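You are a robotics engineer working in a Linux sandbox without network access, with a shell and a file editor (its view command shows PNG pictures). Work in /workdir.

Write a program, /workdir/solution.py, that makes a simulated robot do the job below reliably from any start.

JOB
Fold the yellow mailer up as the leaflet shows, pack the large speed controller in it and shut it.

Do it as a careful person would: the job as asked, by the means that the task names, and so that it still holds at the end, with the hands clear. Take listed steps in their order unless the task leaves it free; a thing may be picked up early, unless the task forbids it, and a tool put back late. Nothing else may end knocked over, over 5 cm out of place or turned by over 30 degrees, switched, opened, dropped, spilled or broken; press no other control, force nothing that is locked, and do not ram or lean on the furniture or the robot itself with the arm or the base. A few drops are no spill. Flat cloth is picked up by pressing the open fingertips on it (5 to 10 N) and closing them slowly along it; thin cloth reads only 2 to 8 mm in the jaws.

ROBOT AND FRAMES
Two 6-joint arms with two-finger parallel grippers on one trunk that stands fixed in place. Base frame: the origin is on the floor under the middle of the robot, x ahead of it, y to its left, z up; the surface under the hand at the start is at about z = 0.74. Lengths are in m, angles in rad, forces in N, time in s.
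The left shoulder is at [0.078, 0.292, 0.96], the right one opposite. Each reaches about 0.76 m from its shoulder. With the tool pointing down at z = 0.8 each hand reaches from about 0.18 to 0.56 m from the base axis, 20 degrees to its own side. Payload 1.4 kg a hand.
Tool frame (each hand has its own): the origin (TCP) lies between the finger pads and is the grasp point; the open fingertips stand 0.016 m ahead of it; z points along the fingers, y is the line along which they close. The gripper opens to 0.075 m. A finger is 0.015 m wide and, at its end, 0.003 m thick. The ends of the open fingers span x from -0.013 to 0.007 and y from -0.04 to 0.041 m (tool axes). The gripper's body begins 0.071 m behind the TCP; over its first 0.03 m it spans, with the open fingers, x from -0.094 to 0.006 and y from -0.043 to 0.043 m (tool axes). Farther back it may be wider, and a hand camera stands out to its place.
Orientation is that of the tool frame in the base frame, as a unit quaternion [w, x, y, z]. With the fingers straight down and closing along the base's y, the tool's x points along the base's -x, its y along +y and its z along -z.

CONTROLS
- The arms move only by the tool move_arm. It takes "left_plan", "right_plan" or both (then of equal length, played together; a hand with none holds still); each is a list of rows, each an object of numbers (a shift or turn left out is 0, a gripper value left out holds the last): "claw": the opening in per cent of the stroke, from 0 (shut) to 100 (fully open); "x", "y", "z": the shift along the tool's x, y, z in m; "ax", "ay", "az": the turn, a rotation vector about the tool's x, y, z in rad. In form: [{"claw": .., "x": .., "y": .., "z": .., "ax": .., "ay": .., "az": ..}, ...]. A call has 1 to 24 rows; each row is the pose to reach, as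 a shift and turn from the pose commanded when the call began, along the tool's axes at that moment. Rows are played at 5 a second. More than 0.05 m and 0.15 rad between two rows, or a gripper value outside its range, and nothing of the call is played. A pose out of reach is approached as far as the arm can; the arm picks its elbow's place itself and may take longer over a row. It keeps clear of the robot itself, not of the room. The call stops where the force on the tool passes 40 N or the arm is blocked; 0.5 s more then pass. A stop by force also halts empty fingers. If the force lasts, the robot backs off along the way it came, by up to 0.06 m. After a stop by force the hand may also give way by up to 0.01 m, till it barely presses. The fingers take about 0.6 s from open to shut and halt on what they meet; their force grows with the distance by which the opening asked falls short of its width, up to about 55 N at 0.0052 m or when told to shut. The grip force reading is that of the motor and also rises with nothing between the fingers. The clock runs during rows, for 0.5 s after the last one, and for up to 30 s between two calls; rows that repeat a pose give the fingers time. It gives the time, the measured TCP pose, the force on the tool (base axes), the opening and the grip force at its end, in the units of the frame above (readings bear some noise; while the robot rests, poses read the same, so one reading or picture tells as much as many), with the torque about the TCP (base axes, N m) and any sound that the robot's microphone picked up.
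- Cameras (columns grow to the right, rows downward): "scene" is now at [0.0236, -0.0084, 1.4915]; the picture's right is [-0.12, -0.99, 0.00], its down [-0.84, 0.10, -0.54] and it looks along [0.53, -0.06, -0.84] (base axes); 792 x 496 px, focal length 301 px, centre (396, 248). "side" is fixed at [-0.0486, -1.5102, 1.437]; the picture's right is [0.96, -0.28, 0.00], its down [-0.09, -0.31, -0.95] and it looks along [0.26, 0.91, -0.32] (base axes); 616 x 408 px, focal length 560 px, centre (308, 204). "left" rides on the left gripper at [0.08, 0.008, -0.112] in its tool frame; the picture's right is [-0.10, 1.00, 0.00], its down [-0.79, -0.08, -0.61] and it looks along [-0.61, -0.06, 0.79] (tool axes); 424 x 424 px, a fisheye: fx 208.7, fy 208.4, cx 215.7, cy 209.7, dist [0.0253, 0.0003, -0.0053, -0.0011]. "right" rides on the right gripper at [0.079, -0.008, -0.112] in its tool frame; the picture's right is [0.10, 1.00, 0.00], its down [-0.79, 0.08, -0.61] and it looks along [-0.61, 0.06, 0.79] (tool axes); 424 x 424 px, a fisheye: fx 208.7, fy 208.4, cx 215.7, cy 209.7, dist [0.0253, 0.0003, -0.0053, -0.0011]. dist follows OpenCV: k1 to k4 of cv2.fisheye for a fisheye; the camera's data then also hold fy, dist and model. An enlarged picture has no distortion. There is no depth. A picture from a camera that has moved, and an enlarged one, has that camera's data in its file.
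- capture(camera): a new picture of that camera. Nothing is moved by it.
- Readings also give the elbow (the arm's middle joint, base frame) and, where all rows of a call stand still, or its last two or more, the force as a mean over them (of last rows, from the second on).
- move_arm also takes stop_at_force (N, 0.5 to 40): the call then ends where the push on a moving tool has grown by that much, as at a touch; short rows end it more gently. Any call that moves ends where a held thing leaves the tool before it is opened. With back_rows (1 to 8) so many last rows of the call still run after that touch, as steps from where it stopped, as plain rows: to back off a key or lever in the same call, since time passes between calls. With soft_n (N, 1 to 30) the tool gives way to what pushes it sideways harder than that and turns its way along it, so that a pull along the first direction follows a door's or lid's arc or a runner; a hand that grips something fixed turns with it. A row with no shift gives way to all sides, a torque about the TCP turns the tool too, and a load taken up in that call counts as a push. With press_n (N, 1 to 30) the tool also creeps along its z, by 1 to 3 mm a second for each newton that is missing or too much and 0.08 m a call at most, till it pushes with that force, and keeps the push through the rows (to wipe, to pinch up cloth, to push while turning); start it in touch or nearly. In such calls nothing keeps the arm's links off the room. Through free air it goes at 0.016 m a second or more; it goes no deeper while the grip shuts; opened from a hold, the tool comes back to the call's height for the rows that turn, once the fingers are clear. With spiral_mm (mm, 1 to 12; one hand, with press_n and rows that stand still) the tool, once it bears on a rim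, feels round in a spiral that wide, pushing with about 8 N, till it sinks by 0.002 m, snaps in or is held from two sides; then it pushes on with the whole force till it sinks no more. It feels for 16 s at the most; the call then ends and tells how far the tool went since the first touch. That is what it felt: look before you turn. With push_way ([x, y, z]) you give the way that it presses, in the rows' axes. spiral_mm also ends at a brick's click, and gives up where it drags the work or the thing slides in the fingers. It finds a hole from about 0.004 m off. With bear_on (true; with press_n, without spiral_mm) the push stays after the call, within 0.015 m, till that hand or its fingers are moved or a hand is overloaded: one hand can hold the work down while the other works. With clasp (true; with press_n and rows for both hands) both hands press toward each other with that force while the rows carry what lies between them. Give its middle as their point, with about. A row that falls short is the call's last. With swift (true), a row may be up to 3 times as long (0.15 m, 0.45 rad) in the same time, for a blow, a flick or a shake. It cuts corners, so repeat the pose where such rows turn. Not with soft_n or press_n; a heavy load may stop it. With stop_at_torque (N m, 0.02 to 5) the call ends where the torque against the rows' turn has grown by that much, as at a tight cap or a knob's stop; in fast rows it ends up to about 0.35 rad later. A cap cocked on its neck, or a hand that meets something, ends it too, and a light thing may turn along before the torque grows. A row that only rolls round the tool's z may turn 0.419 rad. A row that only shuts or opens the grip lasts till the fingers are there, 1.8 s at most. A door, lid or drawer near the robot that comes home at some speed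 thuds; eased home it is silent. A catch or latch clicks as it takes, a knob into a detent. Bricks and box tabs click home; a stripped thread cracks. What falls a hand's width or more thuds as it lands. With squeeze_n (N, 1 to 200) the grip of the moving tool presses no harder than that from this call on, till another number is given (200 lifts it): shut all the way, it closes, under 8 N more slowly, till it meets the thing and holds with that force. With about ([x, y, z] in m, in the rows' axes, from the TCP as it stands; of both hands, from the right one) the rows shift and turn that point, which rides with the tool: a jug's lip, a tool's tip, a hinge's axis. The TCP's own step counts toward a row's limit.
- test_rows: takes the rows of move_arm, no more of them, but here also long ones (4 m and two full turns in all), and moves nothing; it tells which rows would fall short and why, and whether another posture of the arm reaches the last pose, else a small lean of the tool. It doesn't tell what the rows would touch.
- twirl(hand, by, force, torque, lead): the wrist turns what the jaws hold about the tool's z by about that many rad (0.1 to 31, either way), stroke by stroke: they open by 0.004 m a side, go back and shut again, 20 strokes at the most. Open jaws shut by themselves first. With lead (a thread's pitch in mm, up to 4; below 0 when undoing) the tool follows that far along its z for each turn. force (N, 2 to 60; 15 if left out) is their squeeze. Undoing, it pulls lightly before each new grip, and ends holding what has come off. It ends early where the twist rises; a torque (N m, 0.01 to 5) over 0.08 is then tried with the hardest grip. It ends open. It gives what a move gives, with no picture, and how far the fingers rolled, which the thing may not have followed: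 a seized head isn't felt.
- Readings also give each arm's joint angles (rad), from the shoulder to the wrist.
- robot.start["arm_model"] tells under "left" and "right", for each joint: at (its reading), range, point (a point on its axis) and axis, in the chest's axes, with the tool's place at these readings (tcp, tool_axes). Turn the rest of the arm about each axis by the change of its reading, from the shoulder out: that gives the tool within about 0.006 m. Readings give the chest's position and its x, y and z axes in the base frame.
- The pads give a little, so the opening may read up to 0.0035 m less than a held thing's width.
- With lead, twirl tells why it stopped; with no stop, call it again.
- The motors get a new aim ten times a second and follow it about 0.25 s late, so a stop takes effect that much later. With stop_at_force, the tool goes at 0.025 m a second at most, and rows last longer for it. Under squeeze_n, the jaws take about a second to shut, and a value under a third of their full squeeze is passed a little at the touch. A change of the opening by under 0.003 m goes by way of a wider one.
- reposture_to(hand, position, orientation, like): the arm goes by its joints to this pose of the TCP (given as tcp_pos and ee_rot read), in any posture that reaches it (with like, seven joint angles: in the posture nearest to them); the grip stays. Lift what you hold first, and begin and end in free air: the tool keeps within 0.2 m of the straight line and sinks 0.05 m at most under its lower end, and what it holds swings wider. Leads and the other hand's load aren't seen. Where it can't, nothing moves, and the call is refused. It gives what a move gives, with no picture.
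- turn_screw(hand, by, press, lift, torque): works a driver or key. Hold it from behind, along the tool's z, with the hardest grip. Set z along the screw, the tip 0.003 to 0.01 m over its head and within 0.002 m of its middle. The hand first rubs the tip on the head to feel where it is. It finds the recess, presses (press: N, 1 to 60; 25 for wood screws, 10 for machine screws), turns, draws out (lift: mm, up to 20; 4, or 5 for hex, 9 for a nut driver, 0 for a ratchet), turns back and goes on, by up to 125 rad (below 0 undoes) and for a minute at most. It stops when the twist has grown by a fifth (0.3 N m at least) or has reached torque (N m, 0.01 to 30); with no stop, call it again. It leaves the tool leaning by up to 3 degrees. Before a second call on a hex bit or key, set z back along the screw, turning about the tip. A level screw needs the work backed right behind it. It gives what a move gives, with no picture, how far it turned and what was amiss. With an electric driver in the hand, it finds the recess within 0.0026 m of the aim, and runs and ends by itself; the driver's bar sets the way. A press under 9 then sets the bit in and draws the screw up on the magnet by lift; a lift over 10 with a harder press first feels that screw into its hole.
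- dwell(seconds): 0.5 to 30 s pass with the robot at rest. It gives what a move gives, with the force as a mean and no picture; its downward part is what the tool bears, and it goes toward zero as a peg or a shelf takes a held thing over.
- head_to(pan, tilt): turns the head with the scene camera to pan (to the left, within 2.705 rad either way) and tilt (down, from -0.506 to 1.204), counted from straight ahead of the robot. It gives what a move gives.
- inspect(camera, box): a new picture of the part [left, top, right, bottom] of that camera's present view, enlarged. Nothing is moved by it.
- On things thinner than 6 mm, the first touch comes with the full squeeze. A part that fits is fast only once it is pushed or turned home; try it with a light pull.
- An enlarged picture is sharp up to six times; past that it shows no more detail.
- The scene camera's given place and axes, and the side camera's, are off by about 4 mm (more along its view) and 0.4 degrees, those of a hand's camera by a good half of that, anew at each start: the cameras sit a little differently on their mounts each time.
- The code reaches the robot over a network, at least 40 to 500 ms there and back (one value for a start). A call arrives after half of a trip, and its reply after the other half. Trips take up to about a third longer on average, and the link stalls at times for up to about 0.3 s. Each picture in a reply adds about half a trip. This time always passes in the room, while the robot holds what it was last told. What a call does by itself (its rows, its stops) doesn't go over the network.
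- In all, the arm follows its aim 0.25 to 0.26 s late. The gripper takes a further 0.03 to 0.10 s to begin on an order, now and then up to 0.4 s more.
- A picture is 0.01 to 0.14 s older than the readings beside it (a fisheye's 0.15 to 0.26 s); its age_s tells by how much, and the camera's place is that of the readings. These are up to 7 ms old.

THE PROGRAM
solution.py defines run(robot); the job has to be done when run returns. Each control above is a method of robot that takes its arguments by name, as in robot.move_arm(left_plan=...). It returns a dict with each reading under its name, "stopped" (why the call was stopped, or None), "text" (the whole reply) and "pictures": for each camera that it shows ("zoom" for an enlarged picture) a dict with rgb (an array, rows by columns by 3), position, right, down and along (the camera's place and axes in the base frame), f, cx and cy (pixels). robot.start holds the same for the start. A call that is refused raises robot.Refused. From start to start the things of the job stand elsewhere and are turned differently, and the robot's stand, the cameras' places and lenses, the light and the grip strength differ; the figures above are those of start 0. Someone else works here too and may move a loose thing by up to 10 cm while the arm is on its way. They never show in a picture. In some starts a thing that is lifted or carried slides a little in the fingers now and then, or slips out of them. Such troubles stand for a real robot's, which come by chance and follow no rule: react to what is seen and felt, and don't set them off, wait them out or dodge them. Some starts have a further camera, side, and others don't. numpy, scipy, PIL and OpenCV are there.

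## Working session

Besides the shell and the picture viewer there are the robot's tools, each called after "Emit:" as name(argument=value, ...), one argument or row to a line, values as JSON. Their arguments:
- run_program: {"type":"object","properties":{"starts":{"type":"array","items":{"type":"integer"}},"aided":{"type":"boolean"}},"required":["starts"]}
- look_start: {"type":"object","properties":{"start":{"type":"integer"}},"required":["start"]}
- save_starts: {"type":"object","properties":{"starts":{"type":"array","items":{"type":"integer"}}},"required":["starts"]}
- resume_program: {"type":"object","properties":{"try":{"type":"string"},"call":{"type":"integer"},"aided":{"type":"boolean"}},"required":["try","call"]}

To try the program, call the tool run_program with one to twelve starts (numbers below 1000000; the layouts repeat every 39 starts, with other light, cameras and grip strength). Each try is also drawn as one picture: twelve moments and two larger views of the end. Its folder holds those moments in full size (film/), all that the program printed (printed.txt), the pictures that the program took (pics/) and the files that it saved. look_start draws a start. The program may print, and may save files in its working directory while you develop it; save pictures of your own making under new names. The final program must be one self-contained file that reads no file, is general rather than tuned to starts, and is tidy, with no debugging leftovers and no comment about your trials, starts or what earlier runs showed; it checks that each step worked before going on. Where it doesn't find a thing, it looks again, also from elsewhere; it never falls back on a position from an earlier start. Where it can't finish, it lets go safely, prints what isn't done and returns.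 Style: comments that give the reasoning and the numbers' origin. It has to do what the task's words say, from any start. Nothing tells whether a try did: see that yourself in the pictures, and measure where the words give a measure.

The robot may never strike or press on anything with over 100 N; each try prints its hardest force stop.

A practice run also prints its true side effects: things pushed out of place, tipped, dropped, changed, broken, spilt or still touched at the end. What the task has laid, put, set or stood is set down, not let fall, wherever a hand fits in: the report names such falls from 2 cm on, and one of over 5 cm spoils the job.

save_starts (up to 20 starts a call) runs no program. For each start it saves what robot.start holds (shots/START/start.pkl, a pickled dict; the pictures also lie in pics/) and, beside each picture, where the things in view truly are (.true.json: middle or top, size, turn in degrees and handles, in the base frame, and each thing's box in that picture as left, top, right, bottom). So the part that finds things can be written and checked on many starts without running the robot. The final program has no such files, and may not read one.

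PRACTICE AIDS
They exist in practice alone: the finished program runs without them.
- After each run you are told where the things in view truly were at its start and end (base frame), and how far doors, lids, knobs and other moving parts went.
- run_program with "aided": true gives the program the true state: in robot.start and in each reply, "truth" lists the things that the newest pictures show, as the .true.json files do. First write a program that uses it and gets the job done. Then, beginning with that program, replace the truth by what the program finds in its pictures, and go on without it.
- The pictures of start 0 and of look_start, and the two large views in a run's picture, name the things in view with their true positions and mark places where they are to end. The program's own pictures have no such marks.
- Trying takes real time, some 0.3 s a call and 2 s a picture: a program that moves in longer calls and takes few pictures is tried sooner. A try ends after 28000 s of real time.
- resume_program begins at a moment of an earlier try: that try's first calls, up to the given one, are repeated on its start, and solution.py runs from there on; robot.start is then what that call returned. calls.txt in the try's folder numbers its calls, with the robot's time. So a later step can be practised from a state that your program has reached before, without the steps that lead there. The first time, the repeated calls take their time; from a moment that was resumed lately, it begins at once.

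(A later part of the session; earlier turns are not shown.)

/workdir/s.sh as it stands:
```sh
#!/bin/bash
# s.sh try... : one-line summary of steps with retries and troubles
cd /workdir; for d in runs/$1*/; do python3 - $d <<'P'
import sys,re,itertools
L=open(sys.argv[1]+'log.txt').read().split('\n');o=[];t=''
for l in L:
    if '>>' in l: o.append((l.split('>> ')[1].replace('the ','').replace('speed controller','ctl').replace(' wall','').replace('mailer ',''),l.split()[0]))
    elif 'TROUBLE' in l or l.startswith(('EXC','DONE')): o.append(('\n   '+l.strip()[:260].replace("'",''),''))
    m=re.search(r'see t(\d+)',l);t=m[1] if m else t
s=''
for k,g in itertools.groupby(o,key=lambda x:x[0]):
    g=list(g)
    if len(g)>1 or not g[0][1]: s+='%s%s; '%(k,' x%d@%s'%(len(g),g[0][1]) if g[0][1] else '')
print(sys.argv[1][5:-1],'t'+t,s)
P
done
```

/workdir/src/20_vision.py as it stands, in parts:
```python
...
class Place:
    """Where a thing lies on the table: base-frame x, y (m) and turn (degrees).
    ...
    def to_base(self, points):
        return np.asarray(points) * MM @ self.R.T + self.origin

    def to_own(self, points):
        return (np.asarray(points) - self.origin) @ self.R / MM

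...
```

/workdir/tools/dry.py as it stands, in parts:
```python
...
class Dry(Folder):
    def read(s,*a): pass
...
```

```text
truly, at the start (base frame, m): yellow mailer middle [0.453, 0.213, 0.741], turned -103.0 degrees; large speed controller middle [0.568, -0.142, 0.758], turned -18.0 degrees; yellow mailer inside top [0.457, 0.212, 0.743], turned -103.0 degrees; red lead middle [0.365, -0.415, 0.743]; orange lead middle [0.42, -0.415, 0.743]; red plug middle [0.362, -0.529, 0.746], turned -180.0 degrees; orange plug middle [0.417, -0.531, 0.746], turned -180.0 degrees; blue lead middle [0.475, -0.415, 0.743]; blue plug middle [0.472, -0.531, 0.746], turned -180.0 degrees; yellow mailer front wall middle [0.377, 0.23, 0.741], turned to 0.0 degrees (shut 90.0, open 0.0); red plug middle [0.362, -0.301, 0.746], turned 0.0 degrees; orange plug middle [0.417, -0.298, 0.746], turned 0.0 degrees; yellow mailer left front ear middle [0.402, 0.33, 0.741], turned to -0.0 degrees (shut 90.0, open 0.0); blue plug middle [0.472, -0.298, 0.746], turned 0.0 degrees; yellow mailer right front ear middle [0.355, 0.131, 0.741], turned to -0.0 degrees (shut 90.0, open 0.0); yellow mailer left outer wall middle [0.478, 0.32, 0.741], turned to -0.0 degrees (shut 90.0, open 0.0)
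truly, at the end (base frame, m): yellow mailer middle [0.424, 0.074, 0.741], turned -76.0 degrees; large speed controller middle [0.425, 0.047, 0.761], turned 20.0 degrees; yellow mailer inside top [0.428, 0.075, 0.743], turned -76.0 degrees; yellow mailer right wall top middle [0.444, -0.004, 0.795], turned to 85.9 degrees (shut 90.0, open 0.0); yellow mailer right lid wing middle [0.44, 0.003, 0.808], turned to 88.7 degrees (shut 90.0, open 0.0); yellow mailer left wall top middle [0.405, 0.151, 0.795], turned to 85.8 degrees (shut 90.0, open 0.0); yellow mailer left lid wing middle [0.405, 0.141, 0.808], turned to 94.4 degrees (shut 90.0, open 0.0); yellow mailer right front ear middle [0.417, -0.011, 0.766], turned to 89.4 degrees (shut 90.0, open 0.0); yellow mailer right outer wall middle [0.445, -0.007, 0.768], turned to 89.5 degrees (shut 90.0, open 0.0); orange plug middle [0.417, -0.298, 0.746], turned 0.0 degrees; blue plug middle [0.472, -0.298, 0.746], turned 0.0 degrees; yellow mailer left outer wall middle [0.404, 0.154, 0.768], turned to 89.5 degrees (shut 90.0, open 0.0); yellow mailer right inner wall middle [0.443, 0.0, 0.769], turned to 93.3 degrees (shut 90.0, open 0.0); yellow mailer left front ear middle [0.377, 0.144, 0.766], turned to 89.4 degrees (shut 90.0, open 0.0); yellow mailer left inner wall middle [0.405, 0.148, 0.769], turned to 93.4 degrees (shut 90.0, open 0.0); yellow mailer right back ear middle [0.472, 0.003, 0.766], turned to 89.4 degrees (shut 90.0, open 0.0)
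truly, parts that move: yellow mailer front wall turns from 90 (shut) to 0 (open) degrees: 0 at the start, 0 to 147.7 on the way, 91.4 at the end; yellow mailer left front ear turns from 90 (shut) to 0 (open) degrees: -0 at the start, -31.3 to 151.5 on the way, 89.4 at the end; yellow mailer right front ear turns from 90 (shut) to 0 (open) degrees: -0 at the start, -31.3 to 149.1 on the way, 89.4 at the end; yellow mailer left outer wall turns from 90 (shut) to 0 (open) degrees: -0 at the start, -1.5 to 90.4 on the way, 89.5 at the end; yellow mailer left wall top turns from 90 (shut) to 0 (open) degrees: -0 at the start, -3.1 to 98 on the way, 85.8 at the end; yellow mailer left inner wall turns from 90 (shut) to 0 (open) degrees: -0 at the start, -0.1 to 100.5 on the way, 93.4 at the end; yellow mailer back wall turns from 90 (shut) to 0 (open) degrees: -0 at the start, -0 to 147.2 on the way, 91.4 at the end; yellow mailer right outer wall turns from 90 (shut) to 0 (open) degrees: -0 at the start, -1.5 to 89.9 on the way, 89.5 at the end

start 70: the program ran to its end; ended at 1204 s after 486 calls; force stops 0; side effects: none; picture: runs/097_start70/film.png
truly, at the start (base frame, m): yellow mailer middle [0.402, 0.069, 0.741], turned -73.0 degrees; large speed controller middle [0.542, -0.067, 0.758], turned 134.0 degrees; yellow mailer inside top [0.406, 0.07, 0.743], turned -73.0 degrees; red plug middle [0.362, -0.479, 0.746], turned 180.0 degrees; orange plug middle [0.417, -0.481, 0.746], turned 180.0 degrees; yellow mailer left wall top middle [0.362, 0.203, 0.741], turned to -0.0 degrees (shut 90.0, open 0.0); yellow mailer left outer wall middle [0.37, 0.174, 0.741], turned to -0.0 degrees (shut 90.0, open 0.0); yellow mailer left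 inner wall middle [0.353, 0.231, 0.741], turned to -0.0 degrees (shut 90.0, open 0.0); yellow mailer left front ear middle [0.299, 0.145, 0.741], turned to -0.0 degrees (shut 90.0, open 0.0); blue plug middle [0.472, -0.481, 0.746], turned 180.0 degrees; yellow mailer left back ear middle [0.446, 0.189, 0.741], turned to 0.0 degrees (shut 90.0, open 0.0); red lead middle [0.365, -0.365, 0.743]; orange lead middle [0.42, -0.365, 0.743]; yellow mailer front wall middle [0.328, 0.047, 0.741], turned to 0.0 degrees (shut 90.0, open 0.0); yellow mailer back wall middle [0.477, 0.092, 0.741], turned to -0.0 degrees (shut 90.0, open 0.0); blue lead middle [0.475, -0.365, 0.743]
truly, at the end (base frame, m): yellow mailer middle [0.394, 0.062, 0.741], turned -84.0 degrees; large speed controller middle [0.402, 0.06, 0.761], turned 94.0 degrees; yellow mailer inside top [0.398, 0.063, 0.743], turned -84.0 degrees; red lead middle [0.365, -0.365, 0.743]; red plug middle [0.362, -0.479, 0.746], turned 180.0 degrees; orange lead middle [0.42, -0.365, 0.743]; red plug middle [0.362, -0.251, 0.746], turned 0.0 degrees; orange plug middle [0.417, -0.481, 0.746], turned 180.0 degrees; orange plug middle [0.417, -0.249, 0.746], turned 0.0 degrees; blue lead middle [0.475, -0.365, 0.743]; yellow mailer left wall top middle [0.386, 0.142, 0.795], turned to 85.7 degrees (shut 90.0, open 0.0); blue plug middle [0.472, -0.481, 0.746], turned 180.0 degrees; yellow mailer left front ear middle [0.355, 0.139, 0.769], turned to 89.4 degrees (shut 90.0, open 0.0); blue plug middle [0.472, -0.249, 0.746], turned 0.0 degrees; yellow mailer left outer wall middle [0.386, 0.146, 0.768], turned to 89.5 degrees (shut 90.0, open 0.0); yellow mailer left inner wall middle [0.386, 0.138, 0.769], turned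 to 93.5 degrees (shut 90.0, open 0.0)
truly, parts that move: yellow mailer left wall top turns from 90 (shut) to 0 (open) degrees: -0 at the start, -3 to 98.8 on the way, 85.7 at the end; yellow mailer left outer wall turns from 90 (shut) to 0 (open) degrees: -0 at the start, -1.4 to 90.5 on the way, 89.5 at the end; yellow mailer left inner wall turns from 90 (shut) to 0 (open) degrees: -0 at the start, -0 to 108.7 on the way, 93.5 at the end; yellow mailer left front ear turns from 90 (shut) to 0 (open) degrees: -0 at the start, -27.9 to 151.8 on the way, 89.4 at the end; yellow mailer left back ear turns from 90 (shut) to 0 (open) degrees: 0 at the start, -24.8 to 153.7 on the way, 89.4 at the end; yellow mailer front wall turns from 90 (shut) to 0 (open) degrees: 0 at the start, 0 to 146.9 on the way, 84.3 at the end; yellow mailer back wall turns from 90 (shut) to 0 (open) degrees: -0 at the start, -0 to 146.9 on the way, 90.9 at the end; yellow mailer right back ear turns from 90 (shut) to 0 (open) degrees: 0 at the start, -24.8 to 151.9 on the way, 89.4 at the end

start 75: the program ran to its end; ended at 1229 s after 532 calls; force stops 1, the hardest at 40 N; side effects: none; picture: runs/097_start75/film.png
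truly, at the start (base frame, m): yellow mailer middle [0.326, 0.185, 0.741], turned -132.0 degrees; large speed controller middle [0.348, -0.143, 0.758], turned 153.0 degrees; yellow mailer inside top [0.329, 0.183, 0.743], turned -132.0 degrees; blue lead middle [0.325, -0.415, 0.743]; orange lead middle [0.27, -0.415, 0.743]; red lead middle [0.215, -0.415, 0.743]; blue plug middle [0.322, -0.299, 0.746], turned 0.0 degrees; orange plug middle [0.267, -0.299, 0.746], turned 0.0 degrees; red plug middle [0.212, -0.301, 0.746], turned 0.0 degrees; blue plug middle [0.322, -0.531, 0.746], turned 180.0 degrees; orange plug middle [0.267, -0.531, 0.746], turned 180.0 degrees; red plug middle [0.212, -0.529, 0.746], turned 180.0 degrees; yellow mailer front wall middle [0.269, 0.238, 0.741], turned to 0.0 degrees (shut 90.0, open 0.0); yellow mailer left front ear middle [0.338, 0.313, 0.741], turned to -0.0 degrees (shut 90.0, open 0.0); yellow mailer left outer wall middle [0.4, 0.267, 0.741], turned to -0.0 degrees (shut 90.0, open 0.0); yellow mailer left wall top middle [0.42, 0.289, 0.741], turned to -0.0 degrees (shut 90.0, open 0.0)
truly, at the end (base frame, m): yellow mailer middle [0.39, 0.072, 0.741], turned -84.0 degrees; large speed controller middle [0.396, 0.071, 0.761], turned -174.0 degrees; yellow mailer inside top [0.394, 0.072, 0.743], turned -84.0 degrees; orange lead middle [0.27, -0.415, 0.743]; blue lead middle [0.325, -0.415, 0.743]; red lead middle [0.215, -0.415, 0.743]; orange plug middle [0.267, -0.299, 0.746], turned 0.0 degrees; blue plug middle [0.322, -0.299, 0.746], turned 0.0 degrees; red plug middle [0.212, -0.301, 0.746], turned 0.0 degrees; orange plug middle [0.267, -0.531, 0.746], turned 180.0 degrees; blue plug middle [0.322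, -0.531, 0.746], turned 180.0 degrees; red plug middle [0.212, -0.529, 0.746], turned 180.0 degrees; yellow mailer left wall top middle [0.381, 0.152, 0.795], turned to 85.8 degrees (shut 90.0, open 0.0); yellow mailer left front ear middle [0.351, 0.148, 0.768], turned to 89.4 degrees (shut 90.0, open 0.0); yellow mailer left outer wall middle [0.381, 0.155, 0.768], turned to 89.5 degrees (shut 90.0, open 0.0); yellow mailer left inner wall middle [0.382, 0.148, 0.769], turned to 93.4 degrees (shut 90.0, open 0.0)
truly, parts that move: yellow mailer front wall turns from 90 (shut) to 0 (open) degrees: 0 at the start, 0 to 142.7 on the way, 86.9 at the end; yellow mailer left front ear turns from 90 (shut) to 0 (open) degrees: -0 at the start, -18 to 151.1 on the way, 89.4 at the end; yellow mailer left outer wall turns from 90 (shut) to 0 (open) degrees: -0 at the start, -1.6 to 90.4 on the way, 89.5 at the end; yellow mailer left wall top turns from 90 (shut) to 0 (open) degrees: -0 at the start, -3.2 to 98.2 on the way, 85.8 at the end; yellow mailer back wall turns from 90 (shut) to 0 (open) degrees: -0 at the start, -0 to 148.3 on the way, 91.1 at the end; yellow mailer left back ear turns from 90 (shut) to 0 (open) degrees: 0 at the start, -27.8 to 156 on the way, 89.4 at the end; yellow mailer lid turns from 90 (shut) to 0 (open) degrees: -0 at the start, -4.3 to 91.6 on the way, 91.5 at the end; yellow mailer left lid wing turns from 90 (shut) to 0 (open) degrees: 0 at the start, 0 to 168.6 on the way, 95.2 at the end

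start 40: the program ran to its end; ended at 1231 s after 504 calls; force stops 1, the hardest at 40 N; side effects: none; picture: runs/097_start40/film.png
truly, at the start (base frame, m): yellow mailer middle [0.332, 0.153, 0.741], turned -103.0 degrees; large speed controller middle [0.402, -0.118, 0.758], turned -2.0 degrees; yellow mailer inside top [0.336, 0.152, 0.743], turned -103.0 degrees; blue lead middle [0.375, -0.415, 0.743]; orange lead middle [0.32, -0.415, 0.743]; blue plug middle [0.372, -0.531, 0.746], turned -180.0 degrees; orange plug middle [0.317, -0.531, 0.746], turned -180.0 degrees; red lead middle [0.265, -0.415, 0.743]; red plug middle [0.262, -0.529, 0.746], turned -180.0 degrees; blue plug middle [0.372, -0.298, 0.746], turned 0.0 degrees; yellow mailer left front ear middle [0.28, 0.269, 0.741], turned to -0.0 degrees (shut 90.0, open 0.0); orange plug middle [0.317, -0.298, 0.746], turned 0.0 degrees; yellow mailer left outer wall middle [0.356, 0.26, 0.741], turned to -0.0 degrees (shut 90.0, open 0.0); yellow mailer left wall top middle [0.363, 0.289, 0.741], turned to -0.0 degrees (shut 90.0, open 0.0); yellow mailer left inner wall middle [0.369, 0.317, 0.741], turned to -0.0 degrees (shut 90.0, open 0.0); yellow mailer front wall middle [0.256, 0.17, 0.741], turned to 0.0 degrees (shut 90.0, open 0.0)
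truly, at the end (base frame, m): yellow mailer middle [0.39, 0.065, 0.741], turned -82.0 degrees; large speed controller middle [0.397, 0.065, 0.761], turned 10.0 degrees; yellow mailer inside top [0.394, 0.065, 0.743], turned -82.0 degrees; red lead middle [0.265, -0.415, 0.743]; orange lead middle [0.32, -0.415, 0.743]; red plug middle [0.262, -0.301, 0.746], turned 0.0 degrees; orange plug middle [0.317, -0.298, 0.746], turned 0.0 degrees; blue lead middle [0.375, -0.415, 0.743]; blue plug middle [0.372, -0.298, 0.746], turned 0.0 degrees; red plug middle [0.262, -0.529, 0.746], turned -180.0 degrees; orange plug middle [0.317, -0.531, 0.746], turned -180.0 degrees; blue plug middle [0.372, -0.531, 0.746], turned -180.0 degrees; yellow mailer left wall top middle [0.378, 0.144, 0.795], turned to 85.4 degrees (shut 90.0, open 0.0); yellow mailer left front ear middle [0.349, 0.14, 0.767], turned to 89.4 degrees (shut 90.0, open 0.0); yellow mailer left outer wall middle [0.378, 0.147, 0.768], turned to 89.5 degrees (shut 90.0, open 0.0); yellow mailer left inner wall middle [0.379, 0.14, 0.769], turned to 93.8 degrees (shut 90.0, open 0.0)
truly, parts that move: yellow mailer left front ear turns from 90 (shut) to 0 (open) degrees: -0 at the start, -27.7 to 152.3 on the way, 89.4 at the end; yellow mailer left outer wall turns from 90 (shut) to 0 (open) degrees: -0 at the start, -1.5 to 90.4 on the way, 89.5 at the end; yellow mailer left wall top turns from 90 (shut) to 0 (open) degrees: -0 at the start, -3.3 to 98.9 on the way, 85.4 at the end; yellow mailer left inner wall turns from 90 (shut) to 0 (open) degrees: -0 at the start, -0.2 to 106.7 on the way, 93.8 at the end; yellow mailer front wall turns from 90 (shut) to 0 (open) degrees: 0 at the start, 0 to 146.2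 on the way, 89 at the end; yellow mailer back wall turns from 90 (shut) to 0 (open) degrees: -0 at the start, -0 to 145.6 on the way, 91.3 at the end; yellow mailer left back ear turns from 90 (shut) to 0 (open) degrees: 0 at the start, -21.1 to 153.3 on the way, 89.4 at the end; yellow mailer lid turns from 90 (shut) to 0 (open) degrees: -0 at the start, -3 to 91.3 on the way, 91.3 at the end

start 42: the program ran to its end; ended at 1621 s after 627 calls; force stops 0; side effects: none; picture: runs/097_start42/film.png
truly, at the start (base frame, m): yellow mailer middle [0.339, -0.043, 0.741], turned -18.0 degrees; large speed controller middle [0.458, -0.22, 0.758], turned -89.0 degrees; yellow mailer inside top [0.341, -0.039, 0.743], turned -18.0 degrees; yellow mailer left back ear middle [0.266, 0.061, 0.741], turned to 0.0 degrees (shut 90.0, open 0.0); yellow mailer left outer wall middle [0.235, -0.009, 0.741], turned to -0.0 degrees (shut 90.0, open 0.0); yellow mailer left wall top middle [0.206, 0.0, 0.741], turned to -0.0 degrees (shut 90.0, open 0.0); yellow mailer left lid wing middle [0.301, 0.133, 0.741], turned to 0.0 degrees (shut 90.0, open 0.0); yellow mailer back wall middle [0.363, 0.031, 0.741], turned to -0.0 degrees (shut 90.0, open 0.0); yellow mailer left inner wall middle [0.179, 0.009, 0.741], turned to -0.0 degrees (shut 90.0, open 0.0); yellow mailer lid middle [0.387, 0.104, 0.741], turned to -0.0 degrees (shut 90.0, open 0.0); yellow mailer left front ear middle [0.218, -0.084, 0.741], turned to -0.0 degrees (shut 90.0, open 0.0); red lead middle [0.215, -0.465, 0.743]; red plug middle [0.212, -0.579, 0.746], turned 180.0 degrees; yellow mailer front wall middle [0.315, -0.117, 0.741], turned to 0.0 degrees (shut 90.0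, open 0.0); orange lead middle [0.27, -0.465, 0.743]; orange plug middle [0.267, -0.581, 0.746], turned 180.0 degrees
truly, at the end (base frame, m): yellow mailer middle [0.395, 0.031, 0.741], turned -75.0 degrees; large speed controller middle [0.407, 0.036, 0.761], turned -77.0 degrees; yellow mailer inside top [0.399, 0.032, 0.743], turned -75.0 degrees; yellow mailer right wall top middle [0.415, -0.046, 0.795], turned to 86.6 degrees (shut 90.0, open 0.0); yellow mailer right lid wing middle [0.411, -0.037, 0.807], turned to 94.5 degrees (shut 90.0, open 0.0); yellow mailer right outer wall middle [0.416, -0.049, 0.768], turned to 89.5 degrees (shut 90.0, open 0.0); yellow mailer right front ear middle [0.387, -0.053, 0.766], turned to 89.4 degrees (shut 90.0, open 0.0); yellow mailer left wall top middle [0.374, 0.109, 0.795], turned to 85.5 degrees (shut 90.0, open 0.0); yellow mailer right inner wall middle [0.414, -0.043, 0.769], turned to 92.6 degrees (shut 90.0, open 0.0); yellow mailer left lid wing middle [0.375, 0.099, 0.807], turned to 94.3 degrees (shut 90.0, open 0.0); yellow mailer right back ear middle [0.443, -0.039, 0.766], turned to 89.4 degrees (shut 90.0, open 0.0); yellow mailer left outer wall middle [0.374, 0.112, 0.768], turned to 89.5 degrees (shut 90.0, open 0.0); yellow mailer left front ear middle [0.347, 0.102, 0.766], turned to 89.4 degrees (shut 90.0, open 0.0); yellow mailer left inner wall middle [0.375, 0.105, 0.769], turned to 93.7 degrees (shut 90.0, open 0.0); yellow mailer left back ear middle [0.402, 0.116, 0.766], turned to 89.4 degrees (shut 90.0, open 0.0); blue plug middle [0.322, -0.349, 0.746], turned 0.0 degrees
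truly, parts that move: yellow mailer left back ear turns from 90 (shut) to 0 (open) degrees: 0 at the start, -25.5 to 155 on the way, 89.4 at the end; yellow mailer left outer wall turns from 90 (shut) to 0 (open) degrees: -0 at the start, -1.5 to 90.5 on the way, 89.5 at the end; yellow mailer left wall top turns from 90 (shut) to 0 (open) degrees: -0 at the start, -3.2 to 97.8 on the way, 85.5 at the end; yellow mailer left lid wing turns from 90 (shut) to 0 (open) degrees: 0 at the start, 0 to 165.1 on the way, 94.3 at the end; yellow mailer back wall turns from 90 (shut) to 0 (open) degrees: -0 at the start, -0.1 to 147.2 on the way, 90.6 at the end; yellow mailer left inner wall turns from 90 (shut) to 0 (open) degrees: -0 at the start, -0 to 108.3 on the way, 93.7 at the end; yellow mailer lid turns from 90 (shut) to 0 (open) degrees: -0 at the start, -2.9 to 89.8 on the way, 55.2 at the end; yellow mailer left front ear turns from 90 (shut) to 0 (open) degrees: -0 at the start, -27.9 to 152.3 on the way, 89.4 at the end

start 66: the program ran to its end; ended at 1210 s after 494 calls; force stops 1, the hardest at 40 N; side effects: none; picture: runs/097_start66/film.png
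truly, at the start (base frame, m): yellow mailer middle [0.368, 0.196, 0.741], turned -56.0 degrees; large speed controller middle [0.555, 0.081, 0.758], turned 168.0 degrees; yellow mailer inside top [0.371, 0.198, 0.743], turned -56.0 degrees; yellow mailer right front ear middle [0.36, 0.068, 0.741], turned to -0.0 degrees (shut 90.0, open 0.0); red plug middle [0.312, -0.201, 0.746], turned 0.0 degrees; yellow mailer left wall top middle [0.29, 0.312, 0.741], turned to -0.0 degrees (shut 90.0, open 0.0); yellow mailer left inner wall middle [0.274, 0.336, 0.741], turned to -0.0 degrees (shut 90.0, open 0.0); yellow mailer left outer wall middle [0.307, 0.287, 0.741], turned to -0.0 degrees (shut 90.0, open 0.0); orange plug middle [0.367, -0.198, 0.746], turned 0.0 degrees; yellow mailer left front ear middle [0.247, 0.239, 0.741], turned to -0.0 degrees (shut 90.0, open 0.0); yellow mailer front wall middle [0.303, 0.153, 0.741], turned to 0.0 degrees (shut 90.0, open 0.0); yellow mailer left back ear middle [0.375, 0.323, 0.741], turned to 0.0 degrees (shut 90.0, open 0.0); yellow mailer right wall top middle [0.445, 0.079, 0.741], turned to -0.0 degrees (shut 90.0, open 0.0); yellow mailer right inner wall middle [0.461, 0.055, 0.741], turned to -0.0 degrees (shut 90.0, open 0.0); yellow mailer right outer wall middle [0.428, 0.104, 0.741], turned to -0.0 degrees (shut 90.0, open 0.0); blue plug middle [0.422, -0.198, 0.746], turned 0.0 degrees
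truly, at the end (base frame, m): yellow mailer middle [0.402, 0.075, 0.741], turned -85.0 degrees; large speed controller middle [0.404, 0.073, 0.761], turned -173.0 degrees; yellow mailer inside top [0.406, 0.075, 0.743], turned -85.0 degrees; red plug middle [0.312, -0.429, 0.746], turned -180.0 degrees; red lead middle [0.315, -0.315, 0.743]; orange plug middle [0.367, -0.431, 0.746], turned -180.0 degrees; orange lead middle [0.37, -0.315, 0.743]; blue plug middle [0.422, -0.431, 0.746], turned -180.0 degrees; blue lead middle [0.425, -0.315, 0.743]; red plug middle [0.312, -0.201, 0.746], turned 0.0 degrees; orange plug middle [0.367, -0.198, 0.746], turned 0.0 degrees; yellow mailer left wall top middle [0.396, 0.155, 0.795], turned to 85.8 degrees (shut 90.0, open 0.0); blue plug middle [0.422, -0.198, 0.746], turned 0.0 degrees; yellow mailer left front ear middle [0.364, 0.152, 0.769], turned to 89.4 degrees (shut 90.0, open 0.0); yellow mailer left outer wall middle [0.395, 0.158, 0.768], turned to 89.5 degrees (shut 90.0, open 0.0); yellow mailer left inner wall middle [0.396, 0.151, 0.769], turned to 93.4 degrees (shut 90.0, open 0.0)
truly, parts that move: yellow mailer right front ear turns from 90 (shut) to 0 (open) degrees: -0 at the start, -37.5 to 148.9 on the way, 89.4 at the end; yellow mailer left wall top turns from 90 (shut) to 0 (open) degrees: -0 at the start, -2.9 to 98.3 on the way, 85.8 at the end; yellow mailer left inner wall turns from 90 (shut) to 0 (open) degrees: -0 at the start, -0 to 109.3 on the way, 93.4 at the end; yellow mailer left outer wall turns from 90 (shut) to 0 (open) degrees: -0 at the start, -1.3 to 90.4 on the way, 89.5 at the end; yellow mailer left front ear turns from 90 (shut) to 0 (open) degrees: -0 at the start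, -37.5 to 153.9 on the way, 89.4 at the end; yellow mailer front wall turns from 90 (shut) to 0 (open) degrees: 0 at the start, 0 to 149.1 on the way, 84.3 at the end; yellow mailer left back ear turns from 90 (shut) to 0 (open) degrees: 0 at the start, -26.4 to 152.3 on the way, 89.4 at the end; yellow mailer right wall top turns from 90 (shut) to 0 (open) degrees: -0 at the start, -3.8 to 98 on the way, 86.2 at the end
```

```bash
cd /workdir; ./s.sh 097 | uniq | cut -c1-260; grep -h seen_lid runs/097*/log.txt | tr '\n' ';'
```

```text
097_start0 t898 pry up front x3@161; 
   TROUBLE [step, latch, move, follow, follow, play, ramp] Failed(stopped in row 3 (right hand): the force on the tool passed it; 
   EXC [(experiment, 2144), (do_job, 1969), (fold_side, 2076), (fold_side, 1748), (ensure, 2108), (ensure, 1139), (look, 1744), (see, 2102), (see, 2092), (see, 1025), (park, 1078), (swing, 295), (follow, 2130), (follow, 353), (play, ; 
097_start40 t1226 pry up front x4@143; 
   TROUBLE [pry, pry, move, follow, follow] Failed(stopped in row 16 (left hand): the force on the tool passed it; 
   DONE; 
097_start42 t1614 slide into reach x2@53; pry up front x4@168; 
   TROUBLE [step, pick_controller, move] Failed(the right hand cannot reach [0.587, -0.265, 0.79]); shut lid x4@478; 
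   EXC [(experiment, 2144), (do_job, 1972), (shut, 1950), (ensure, 2108), (ensure, 1141)] Failed(could not shut the lid: it did not stay so); 
097_start44 t1312 pry up front x4@153; shut lid x2@449; 
   TROUBLE [step] Failed(the finger slipped on the flap); shut lid x2@511; 
   TROUBLE [step] Failed(the finger slipped on the flap); 
   EXC [(experiment, 2144), (do_job, 1972), (shut, 1950), (ensure, 2108), (ensure, 1141)] Failed(could not shut the lid: the finger slipped on the flap); 
097_start46 t1385 slide into reach x2@54; loosen back x2@111; pry up front x6@186; shut lid x2@511; 
   TROUBLE [step] Failed(the finger slipped on the flap); 
   EXC [(experiment, 2144), (do_job, 1972), (shut, 1950), (ensure, 2108), (ensure, 1141)] Failed(could not shut the lid: the finger slipped on the flap); 
097_start48 t1483 
   TROUBLE [set_aside] Failed(the speed controller is no longer where it was); pry up front x4@159; fold back x2@233; shut lid x4@488; 
   EXC [(experiment, 2144), (do_job, 1972), (shut, 1950), (ensure, 2108), (ensure, 1141)] Failed(could not shut the lid: it did not stay so); 
097_start51 t1189 slide into reach x2@50; pry up front x7@157; 
   DONE; 
097_start55 t1502 slide into reach x2@24; pry up front x3@133; pack ctl x2@371; shut lid x4@434; 
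   EXC [(experiment, 2144), (do_job, 1972), (shut, 1950), (ensure, 2108), (ensure, 1141)] Failed(could not shut the lid: it did not stay so); 
097_start66 t1205 pry up front x4@155; 
   TROUBLE [step, latch, move, follow, follow] Failed(stopped in row 2 (right hand): the force on the tool passed it; 
   DONE; 
097_start70 t1199 pry up front x4@160; 
   DONE; 
097_start75 t1224 pry up front x3@158; 
   TROUBLE [pry, pry, move, follow, follow] Failed(stopped in row 16 (left hand): the force on the tool passed it; pry up front x3@199; slide on x2@256; 
   DONE; 
097_start8 t1317 slide into reach x4@50; pry up front x4@186; slide on x2@251; 
   TROUBLE [step, set_controller_down, grip] Failed(a hand fell short); 
   TROUBLE [step] Failed(the finger slipped on the flap); 
   TROUBLE [step, plant_backstop, swing] Failed(the left hand cannot reach [0.335, -0.128, 0.805]); 
   EXC [(experiment, 2144), (do_job, 1972), (shut, 1950), (ensure, 2108), (ensure, 1138), (back_off, 1126), (ready, 1083), (swing, 291), (must_reach, 266)] Failed(the left hand cannot reach [0.452, -0.165, 0.86]); 
502 seen_lid 90 {};513 seen_lid None {};551 seen_lid None {};589 seen_lid None {};624 seen_lid None {};481 seen_lid None {};508 seen_lid None {};541 seen_lid None {};571 seen_lid None {};546 seen_lid None {};574 seen_lid None {};601 seen_lid None {};632 seen_lid None {};522 seen_lid None {};557 seen_lid None {};589 seen_lid None {};626 seen_lid None {};520 seen_lid 89 {};468 seen_lid None {};505 seen_lid None {};542 seen_lid None {};576 seen_lid None {};492 seen_lid 89 {};484 seen_lid 89 {};530 seen_lid 90 {};513 seen_lid None {};
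```

```bash
cd /workdir; cat > tools/tk.py <<'E'
# tk.py run : compact first tuck of each try
import sys,glob,re
for d in sorted(glob.glob('/workdir/runs/%s*/'%sys.argv[1])):
    A={};o=[];seen=False
    for l in open(d+'detail.txt'):
        A.update(re.findall(r' (\w+)=(-?[\d.]+)',l))
        if ' tuck:' in l:
            seen=True;lag=re.search(r'lag\[\s*(\S+)\s+(\S+)\s+(\S+?)\]',l);m=re.search(r'm\[(\S+?),(\S+?),',l)
            s='%.0f/%.0f(%s,%s)m%s'%(float(A['lid'])+float(A['B'])-90,float(A['flap']),lag[2],lag[3],m[2] if m else '?');k=l.split()[1]
            if o and len(o)<4 and o[-1][0]==k: o.pop()
            o.append((k,s,l.split()[0]))
        elif seen: break
    if o: print(d.split('start')[1][:-1],'@'+o[0][2],*[s for _,s,_ in o[2:]])
E
python3 tools/tk.py 097; for s in 8 40 42 44 46 48 51 55 66 70 75; do echo -n "$s "; grep -B1 -m1 ">> shut" runs/097_start$s/log.txt | head -1 | cut -c1-110;  grep blank runs/097_start$s/log.txt | tail -1 | grep -o "\[.*" ; done | paste - -
```

```text
40 @473 -3/44(-1,1)m-5 -2/52(3,4)m-5 9/76(-1,3)m-5 9/89(0,2)m-7 20/99(1,2)m-7 38/106(1,1)m-7 49/106(1,-1)m-3 60/112(-2,-2)m-6 73/114(1,3)m-6 77/101(-2,-4)m-6
42 @485 -4/49(1,1)m-5 -2/63(0,1)m-5 7/80(0,-1)m-5 10/87(0,2)m-5 23/93(1,2)m-5 43/97(-2,-2)m-3 52/95(1,1)m3 64/95(0,-3)m5 79/85(1,-2)m8 82/55(-2,-4)m8
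44 @454 -3/47(0,1)m-1 -1/56(0,2)m-1 8/77(1,2)m-1 12/83(-2,3)m-2 23/88(-1,2)m-1 39/90(2,3)m3 55/85(-4,-3)m5 64/85(-4,-2)m7 75/89(-3,4)m5 78/52(-3,-5)m5
46 @518 -3/45(0,1)m-2 -1/50(0,3)m-2 7/79(-1,-1)m-2 11/82(1,6)m-2 28/89(-6,-1)m-2 42/82(2,6)m5 59/79(-4,-3)m8 67/79(-2,-1)m12 81/79(-3,-2)m8 84/50(-4,-5)m8
48 @493 -4/47(-1,0)m-1 -2/59(0,1)m-1 9/77(1,3)m-1 11/87(0,3)m-3 25/90(-2,0)m-1 41/92(-2,1)m0 53/95(-3,-2)m2 64/98(-6,-3)m0 71/92(-5,14)m0 74/90(-6,10)m0 77/56(-2,-5)m0
51 @491 -3/46(0,1)m-4 -0/52(0,4)m-4 8/76(1,2)m-4 11/85(-1,3)m-5 24/90(-3,2)m-5 40/96(1,3)m-1 54/96(-4,-3)m-1 63/102(-4,-2)m-2 74/110(0,3)m-4 78/101(-4,-4)m-4
55 @438 -4/47(0,1)m-2 -2/56(1,1)m-2 9/74(1,4)m-2 13/89(-4,-1)m-2 21/93(0,3)m-2 33/97(4,9)m-1 55/92(-8,-7)m0 64/98(-7,-7)m0 68/94(-5,16)m0 68/94(-5,15)m0 74/88(-8,4)m0 80/57(-5,-6)m0
66 @466 -1/50(-1,2)m-3 9/77(1,5)m-3 11/90(-2,2)m-3 26/96(-5,-1)m-2 36/100(4,8)m-2 55/95(-5,-4)m3 66/105(-5,-7)m0 76/113(-1,4)m-2 77/98(-2,-3)m-2
70 @458 -4/57(1,1)m-8 7/80(0,-1)m-8 9/84(3,5)m-7 26/93(-4,0)m-7 42/94(-2,2)m-5 54/96(-6,-1)m-4 66/104(-6,-5)m-5 77/111(-2,3)m-7 77/97(-1,-3)m-7
75 @503 -5/48(-1,0)m-1 -4/56(1,1)m-1 7/80(0,-2)m-1 10/86(2,4)m-1 26/94(-3,-1)m0 38/96(3,5)m3 54/94(-6,-2)m3 67/104(-6,-9)m0 76/112(0,3)m1 77/99(-1,-3)m1
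8 @495 -2/53(2,4)m-5 8/77(1,3)m-5 9/89(-1,2)m-7 21/96(2,4)m-6 22/111(12,11)m-7 25/130(22,25)m-9
8 489 see t1246 0.396 0.060 -83.1 flap=45 ERR[0.4 0.6] -0.1 t0 lT:83/55 lI:95/63 lO:91/52	[ 4.6 -3.8]
40 468 see t1128 0.394 0.068 -81.8 lid=3 flap=42 ERR[-0.5  0.7] 0.2 t0 lI:97/94	[4.2 2.3]
42 478 see t1206 0.394 0.062 -83.4 flap=51 ERR[-0.2  0.6] -0.4 t0 	[ 3.  -0.1]
44 449 see t1031 0.403 0.061 -84.2 flap=45 ERR[0.1 1.5] -0.2 t0 rfe:86/89	[-0.1  0.8]
46 511 see t1134 0.398 0.065 -83.0 flap=41 ERR[0.2 0.7] 0.0 t0 rfe:86/89	[0.7 0.5]
48 488 see t1124 0.398 0.064 -83.0 flap=45 ERR[0.2 0.3] -0.0 t0 rfe:86/89	[ 0.9 -6.2]
51 487 see t1098 0.405 0.071 -83.2 flap=45 ERR[-0.3  1. ] -0.2 t0 rfe:86/89	[2.6 2. ]
55 434 see t1102 0.417 0.087 -84.0 lid=3 flap=42 lO=86 ERR[1.3 0.6] -0.0 t0 rw:96/76 rfe:85/89	[1.8 0.9]
66 461 see t1111 0.401 0.072 -85.1 B=83 lid=6 flap=33 ERR[0.4 1.5] -0.1 t0 rfe:85/89	[ 0.4 -2.6]
70 454 see t1106 0.398 0.061 -83.9 flap=45 lO=86 ERR[0.7 0.9] 0.1 t0 lT:82/86 rfe:86/89	[ 4.7 -0.3]
75 497 see t1133 0.387 0.069 -83.4 flap=45 ERR[-0.6  1.3] 0.6 t0 rfe:85/89 lfe:86/89	[-1.3 -2.3]
```

```bash
cd /workdir; cat > tools/tk2.py <<'E'
import sys,glob,pickle,lzma,re
exec(''.join(open(f).read() for f in sorted(glob.glob('/workdir/src/*.py'))))
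for d in sorted(glob.glob('/workdir/runs/%s*/'%sys.argv[1])):
    C=pickle.loads(lzma.decompress(open(d+'cks.pkl','rb').read()));P0=None;o=[];L=''
    for l in open(d+'detail.txt'):
        if 'plant_backstop' in l and not P0: L=re.search(r'L(\[.*?\])',l)[1] if 'L[' in l else L
        if ' tuck:' in l:
            n=int(l.split()[0]);v=pickle.loads(C[n])['place'][2];P=Place(v['x'],v['y'],v['yaw']);m=re.search(r'm\[(\S+?),(\S+?),\S+ (\S+) t(\S+)',l)
            c=P.to_base((float(m[1]),float(m[2]),0))
            if not P0: P0,c0=P,P.to_own(c)
            k=re.search(r'L(\[.*?\])',l)
            o.append('%.0f/%.0f%s%s'%((P0.to_own(c)-c0)[1],P0.to_own(P.origin)[1],'t'+m[4] if m[4]!='0' else '','L'+k[1] if k else ''))
        elif P0: break
    if o: print(d.split('start')[1][:-1],L,*o[-8:],'yaw',m[3])
E
python3 tools/tk2.py 097;python3 tools/tk2.py 092; sed -n '/^def edge_samples/,$p' src/30_mailer.py
```

```text
40 [-10.9,63.2,0.9] 0/0 -0/2 -0/2 -0/2 3/1 3/4 3/4 3/4 yaw -1
42 [-11.6,63.6,1.6] 0/0 1/1 0/0 0/-2 5/-3 5/-5 5/-8 5/-8 yaw 0
44 [-10.4,63.4,2.5] 0/0 -1/0 -1/-1 -0/-4 2/-4 2/-6 3/-3 3/-3 yaw -1
46 [-9.4,63.9,1.9] 0/0 -0/-0 -1/-1 5/-2 5/-5 6/-8 5/-5 5/-5 yaw 1
48 [-8.7,62.1,2.8] -1/1 0/0 2/1 2/-1 1/0 3/2 3/2 3/2 yaw 0
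51 [-9.2,60.5,3.3] 0/0 -0/1 -0/1 0/-3 0/-3 0/-2 0/0 0/0 yaw 0
55 [-9.2,62.0,2.7] -0/-0 -0/-1 1/-1 1/-1 3/1 3/1 3/1 3/1 yaw -1
66 [-11.3,63.9,3.2] 0/0 -0/-0 0/-1 0/-1 5/-1 5/2 5/4 5/4 yaw 0
70 [-10.3,62.6,3.6] 0/0 1/-0 1/-0 2/-1 4/0 4/1t1 4/3 4/3 yaw -0
75 [-10.1,63.4,2.0] 0/0 0/0 0/-1 2/-2 5/1 4/3 5/3 5/3 yaw -1
8 [-11.7,65.8,2.2] 0/0 0/0 0/0 0/0 0/2 0/1 -0/2 -2/2t2 yaw 0
17 [-9.4,63.1,2.3] 0/0 0/0 -1/-2 -1/-1 1/-1 4/-0 3/2 3/2 yaw -0
2 [-8.6,61.6,1.8] 0/0 -0/1 -0/1 -1/0 3/1 4/3 4/4 3/4 yaw -0
23 [-12.3,67.1,2.3] 0/0 -1/0 -0/-0 8/-1 8/2 8/-1t1 7/-3 7/-3 yaw -0
34 [-11.2,67.3,2.1] 0/0 -0/-1 -0/-2 -0/-2 2/-1 7/0 6/3 6/3 yaw 0
def edge_samples():
    """Flat points every 4 mm round all panels: their panel, place, normal, and if cut."""
    samples = []
    for index, (*_, shape) in enumerate(PANELS.values()):
        corners = np.array([(x, y, CARD / 2) for x, y in shape])
        for a, b in zip(corners, np.roll(corners, -1, axis=0)):
            count, out = round(np.linalg.norm(b - a) / 4), np.cross(unit(b - a), Z)
            for p in a + np.outer(np.arange(count) + 0.5, b - a) / count:
                cut = cv2.pointPolygonTest(OUTLINE, tuple((p + 1.5 * out)[:2]), False) < 0
                samples.append((index, p, out, cut))
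    return [np.array(column) for column in zip(*samples)]


PANEL_MAP = panel_map()
EDGE_PANEL, EDGE_POINTS, EDGE_NORMALS, EDGE_CUT = edge_samples()


class MailerView:
    """The mailer at a supposed place and with supposed folds, held against a picture."""

    def __init__(self, picture, place, folds):
        self.picture, self.place, self.folds = picture, place, folds
        self.eye = place.to_own(picture.p)
        self.R, self.t = (np.array(part) for part in zip(*panel_frames(folds).values()))
        R = self.R[EDGE_PANEL]
        middle = np.einsum("nij,nj->ni", R, EDGE_POINTS) + self.t[EDGE_PANEL]
        self.out = np.einsum("nij,nj->ni", R, EDGE_NORMALS)
        self.along = np.cross(R[:, :, 2], self.out)
        self.sight = unit(self.eye - middle)
        self.facing = np.sum(R[:, :, 2] * self.sight, axis=1)
        # Edges lie on the face that shows; seen edge-on, on the inner one, with card beyond it.
        self.face = np.tanh(30 * (self.facing + 0.15))[:, None]
        self.points = middle + R[:, :, 2] * CARD / 2 * self.face
        self.pixels = self.project(self.points)
        self.scale = picture.focal[0] / np.linalg.norm(self.eye)    # pixels per mm

    def project(self, points):
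        return self.picture.project(self.place.to_base(points))

    def card_before(self, points):
        """How far in front of each point its ray first meets card (-inf where it meets none)."""
        flat = np.einsum("pji,npj->npi", self.R, points[:, None] - self.t)
        rays = np.einsum("pji,nj->npi", self.R, self.sight)
        ahead = (CARD / 2 - flat[..., 2]) / rays[..., 2]
        met = np.int32(np.clip(flat + rays * ahead[..., None] + 300.5, 0, 600))
        on_panel = PANEL_MAP[met[..., 0], met[..., 1]] == np.arange(len(PANELS))
        return np.where(on_panel, ahead, -np.inf).max(axis=1)

    def edges(self, reach):
        """Look across each edge that should show, reach mm each way, for where yellow ends.

        An edge shows against the background, or against other card if its dark cut side faces
        the camera.  Gives those samples, their weights, how clearly each was found (0 to 1),
        the pixels found and the directions looked along.
        """
        across = unit(np.cross(self.along, self.sight)) * np.sign(self.face)
        free = np.isinf(self.card_before(self.points + 4 * across))
        dark = EDGE_CUT & (np.sum(self.out * self.sight, axis=1) > 0.35)
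        seen = np.flatnonzero((dark | free & (self.facing * self.face[:, 0] > 0.08))
                              & (self.card_before(self.points - 1.5 * across) < 1))
        weights = np.linalg.norm(np.cross(self.along, self.sight)[seen], axis=1)
        pixels = self.pixels[seen]
        out = unit(self.project((self.points + across)[seen]) - pixels)
        steps = np.arange(-reach - 3, reach + 3.1, 0.25)
        grid = pixels[:, None] + self.scale * steps[:, None] * out[:, None]
        aside = self.scale * (out[:, ::-1] * [1, -1])[:, None]
        rgb = np.mean([self.picture.sample(grid + mm * aside) for mm in (-2, 0, 2)], axis=0)
        # Green less 1.25 times blue is about nil on the table and on anything dark.
        yellow = gaussian_filter1d(np.maximum(rgb[..., 1] - 1.25 * rgb[..., 2], 0), 2, axis=1)
        inside, outside = np.roll(yellow, 6, 1), np.roll(yellow, -6, 1)
        drop = np.roll(yellow, 1, 1) - np.roll(yellow, -1, 1)
        steepest = (drop >= np.roll(drop, 1, 1)) & (drop > np.roll(drop, -1, 1))
        clear = np.clip(2.5 * (inside - outside) / (inside + 8) - 0.4, 0, 1)
        clear *= steepest * np.roll(is_yellow(rgb), 7, 1) * (np.abs(steps) <= reach)
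        best = (clear * (1 - 0.5 * np.abs(steps) / reach)).argmax(axis=1)
        rows = np.arange(len(seen))
        return seen, weights, clear[rows, best], grid[rows, best], out

    def unevenness(self):
        """The area (mm2) that belies this view: each panel should be card of one even shade."""
        step = max(1, round(2 * self.scale))
        shades = self.picture.shades(step)
        rows, cols = np.ogrid[:shades.shape[0], :shades.shape[1]]
        across, down = ((step * index - centre) / focal for index, centre, focal
                        in zip((cols, rows), self.picture.centre, self.picture.focal))
        nearest, labels = np.zeros(shades.shape), np.zeros(shades.shape, int)
        for label, (corners, R) in enumerate(zip(panel_corners(self.folds), self.R), start=1):
            inside = cv2.fillPoly(np.zeros(shades.shape, np.uint8),
                                  [np.int32(self.project(corners) * 16 / step)], 1, shift=4)
            a, b, c = self.place.R @ R[:, 2] @ self.picture.R / ((corners[0] - self.eye) @ R[:, 2])
            nearness = inside * (a * across + b * down + c)     # one over the depth
            labels[nearness > nearest], nearest = label, np.maximum(nearest, nearness)
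        means = (np.bincount(labels.ravel(), shades.ravel()) + 1) \
            / (np.bincount(labels.ravel(), shades.ravel() > 0) + 1)
        means[0] = 0
        odd = np.interp(np.abs(shades - means[labels]), (0.12, 0.45), (0, 1))    # shadows are less
        odd[(labels == 0) & (shades < 0.97)] = 0    # the card tints its own shadow yellow
        return odd.sum() * (step / self.scale) ** 2

    def score(self, reach):
        """Edges that are found count for this view; missing ones and uneven shades against it."""
        _, weights, clear, _, _ = self.edges(reach)
        return weights @ (clear - 0.5) - self.unevenness() / 10

    def share_found(self):
        _, weights, clear, _, _ = self.edges(1.5)
        return np.average(clear > 0.3, weights=weights)

    def refined(self, doubts, reaches):
        """The view that fits the edges best, with each fold free by about doubts[name] degrees."""
        def view(x):
            changed = {name: self.folds[name] + by for name, by in zip(doubts, x[3:])}
            place = Place(*(self.place.origin[:2] + x[:2] * MM), self.place.yaw + x[2])
            return MailerView(self.picture, place, {**self.folds, **changed})
        x = np.zeros(3 + len(doubts))
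        prior = np.diag(3.0 / np.r_[30, 30, 10, list(doubts.values())]) ** 2
        for reach in reaches:
            now = view(x)
            seen, weights, clear, pixels, out = now.edges(reach)
            miss = np.sum((pixels - now.pixels[seen]) * out, axis=1) / now.scale
            J = np.array([np.sum((view(x + step).pixels - now.pixels)[seen] * out, axis=1)
                          for step in 0.1 * np.eye(len(x))]).T * 10 / now.scale
            step = np.zeros(len(x))
            for spread in reach * np.array([1, 0.5, 0.3, 0.2, 0.2]):    # drops stray edges
                W = weights * clear / (1 + ((miss - J @ step) / spread) ** 2) ** 2
                step = np.linalg.solve(J.T * W @ J + prior, J.T * W @ miss - prior @ x)
            x += step
        return view(x)

    def best_of(self, choices):
        """The best view among these choices of changed folds; a change needs evidence."""
        def merit(view):
            change = max(abs(view.folds[name] - angle) for name, angle in self.folds.items())
            return view.score(2.5) - min(change / 2, 20)
        views = [MailerView(self.picture, self.place, {**self.folds, **c}) for c in choices]
        return max([self] + views, key=merit)


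def fit_mailer(picture, place, folds, doubts, choices):
    """Find the mailer near where it was, folded about as expected or as one of the choices."""
    _, found = match_silhouette(picture, is_yellow, panel_corners(folds), place,
                                place.yaw + np.arange(-24, 25, 3), 80, 3)
    views = [MailerView(picture, start, folds).refined(doubts, (12, 8, 5, 3))
             for start in (place, found)]
    view = max(views, key=lambda view: view.score(1.5))
    for _ in range(2):
        for group in choices:
            view = view.best_of(group)
        view = view.refined(doubts, (5, 3, 2))
    return view
```

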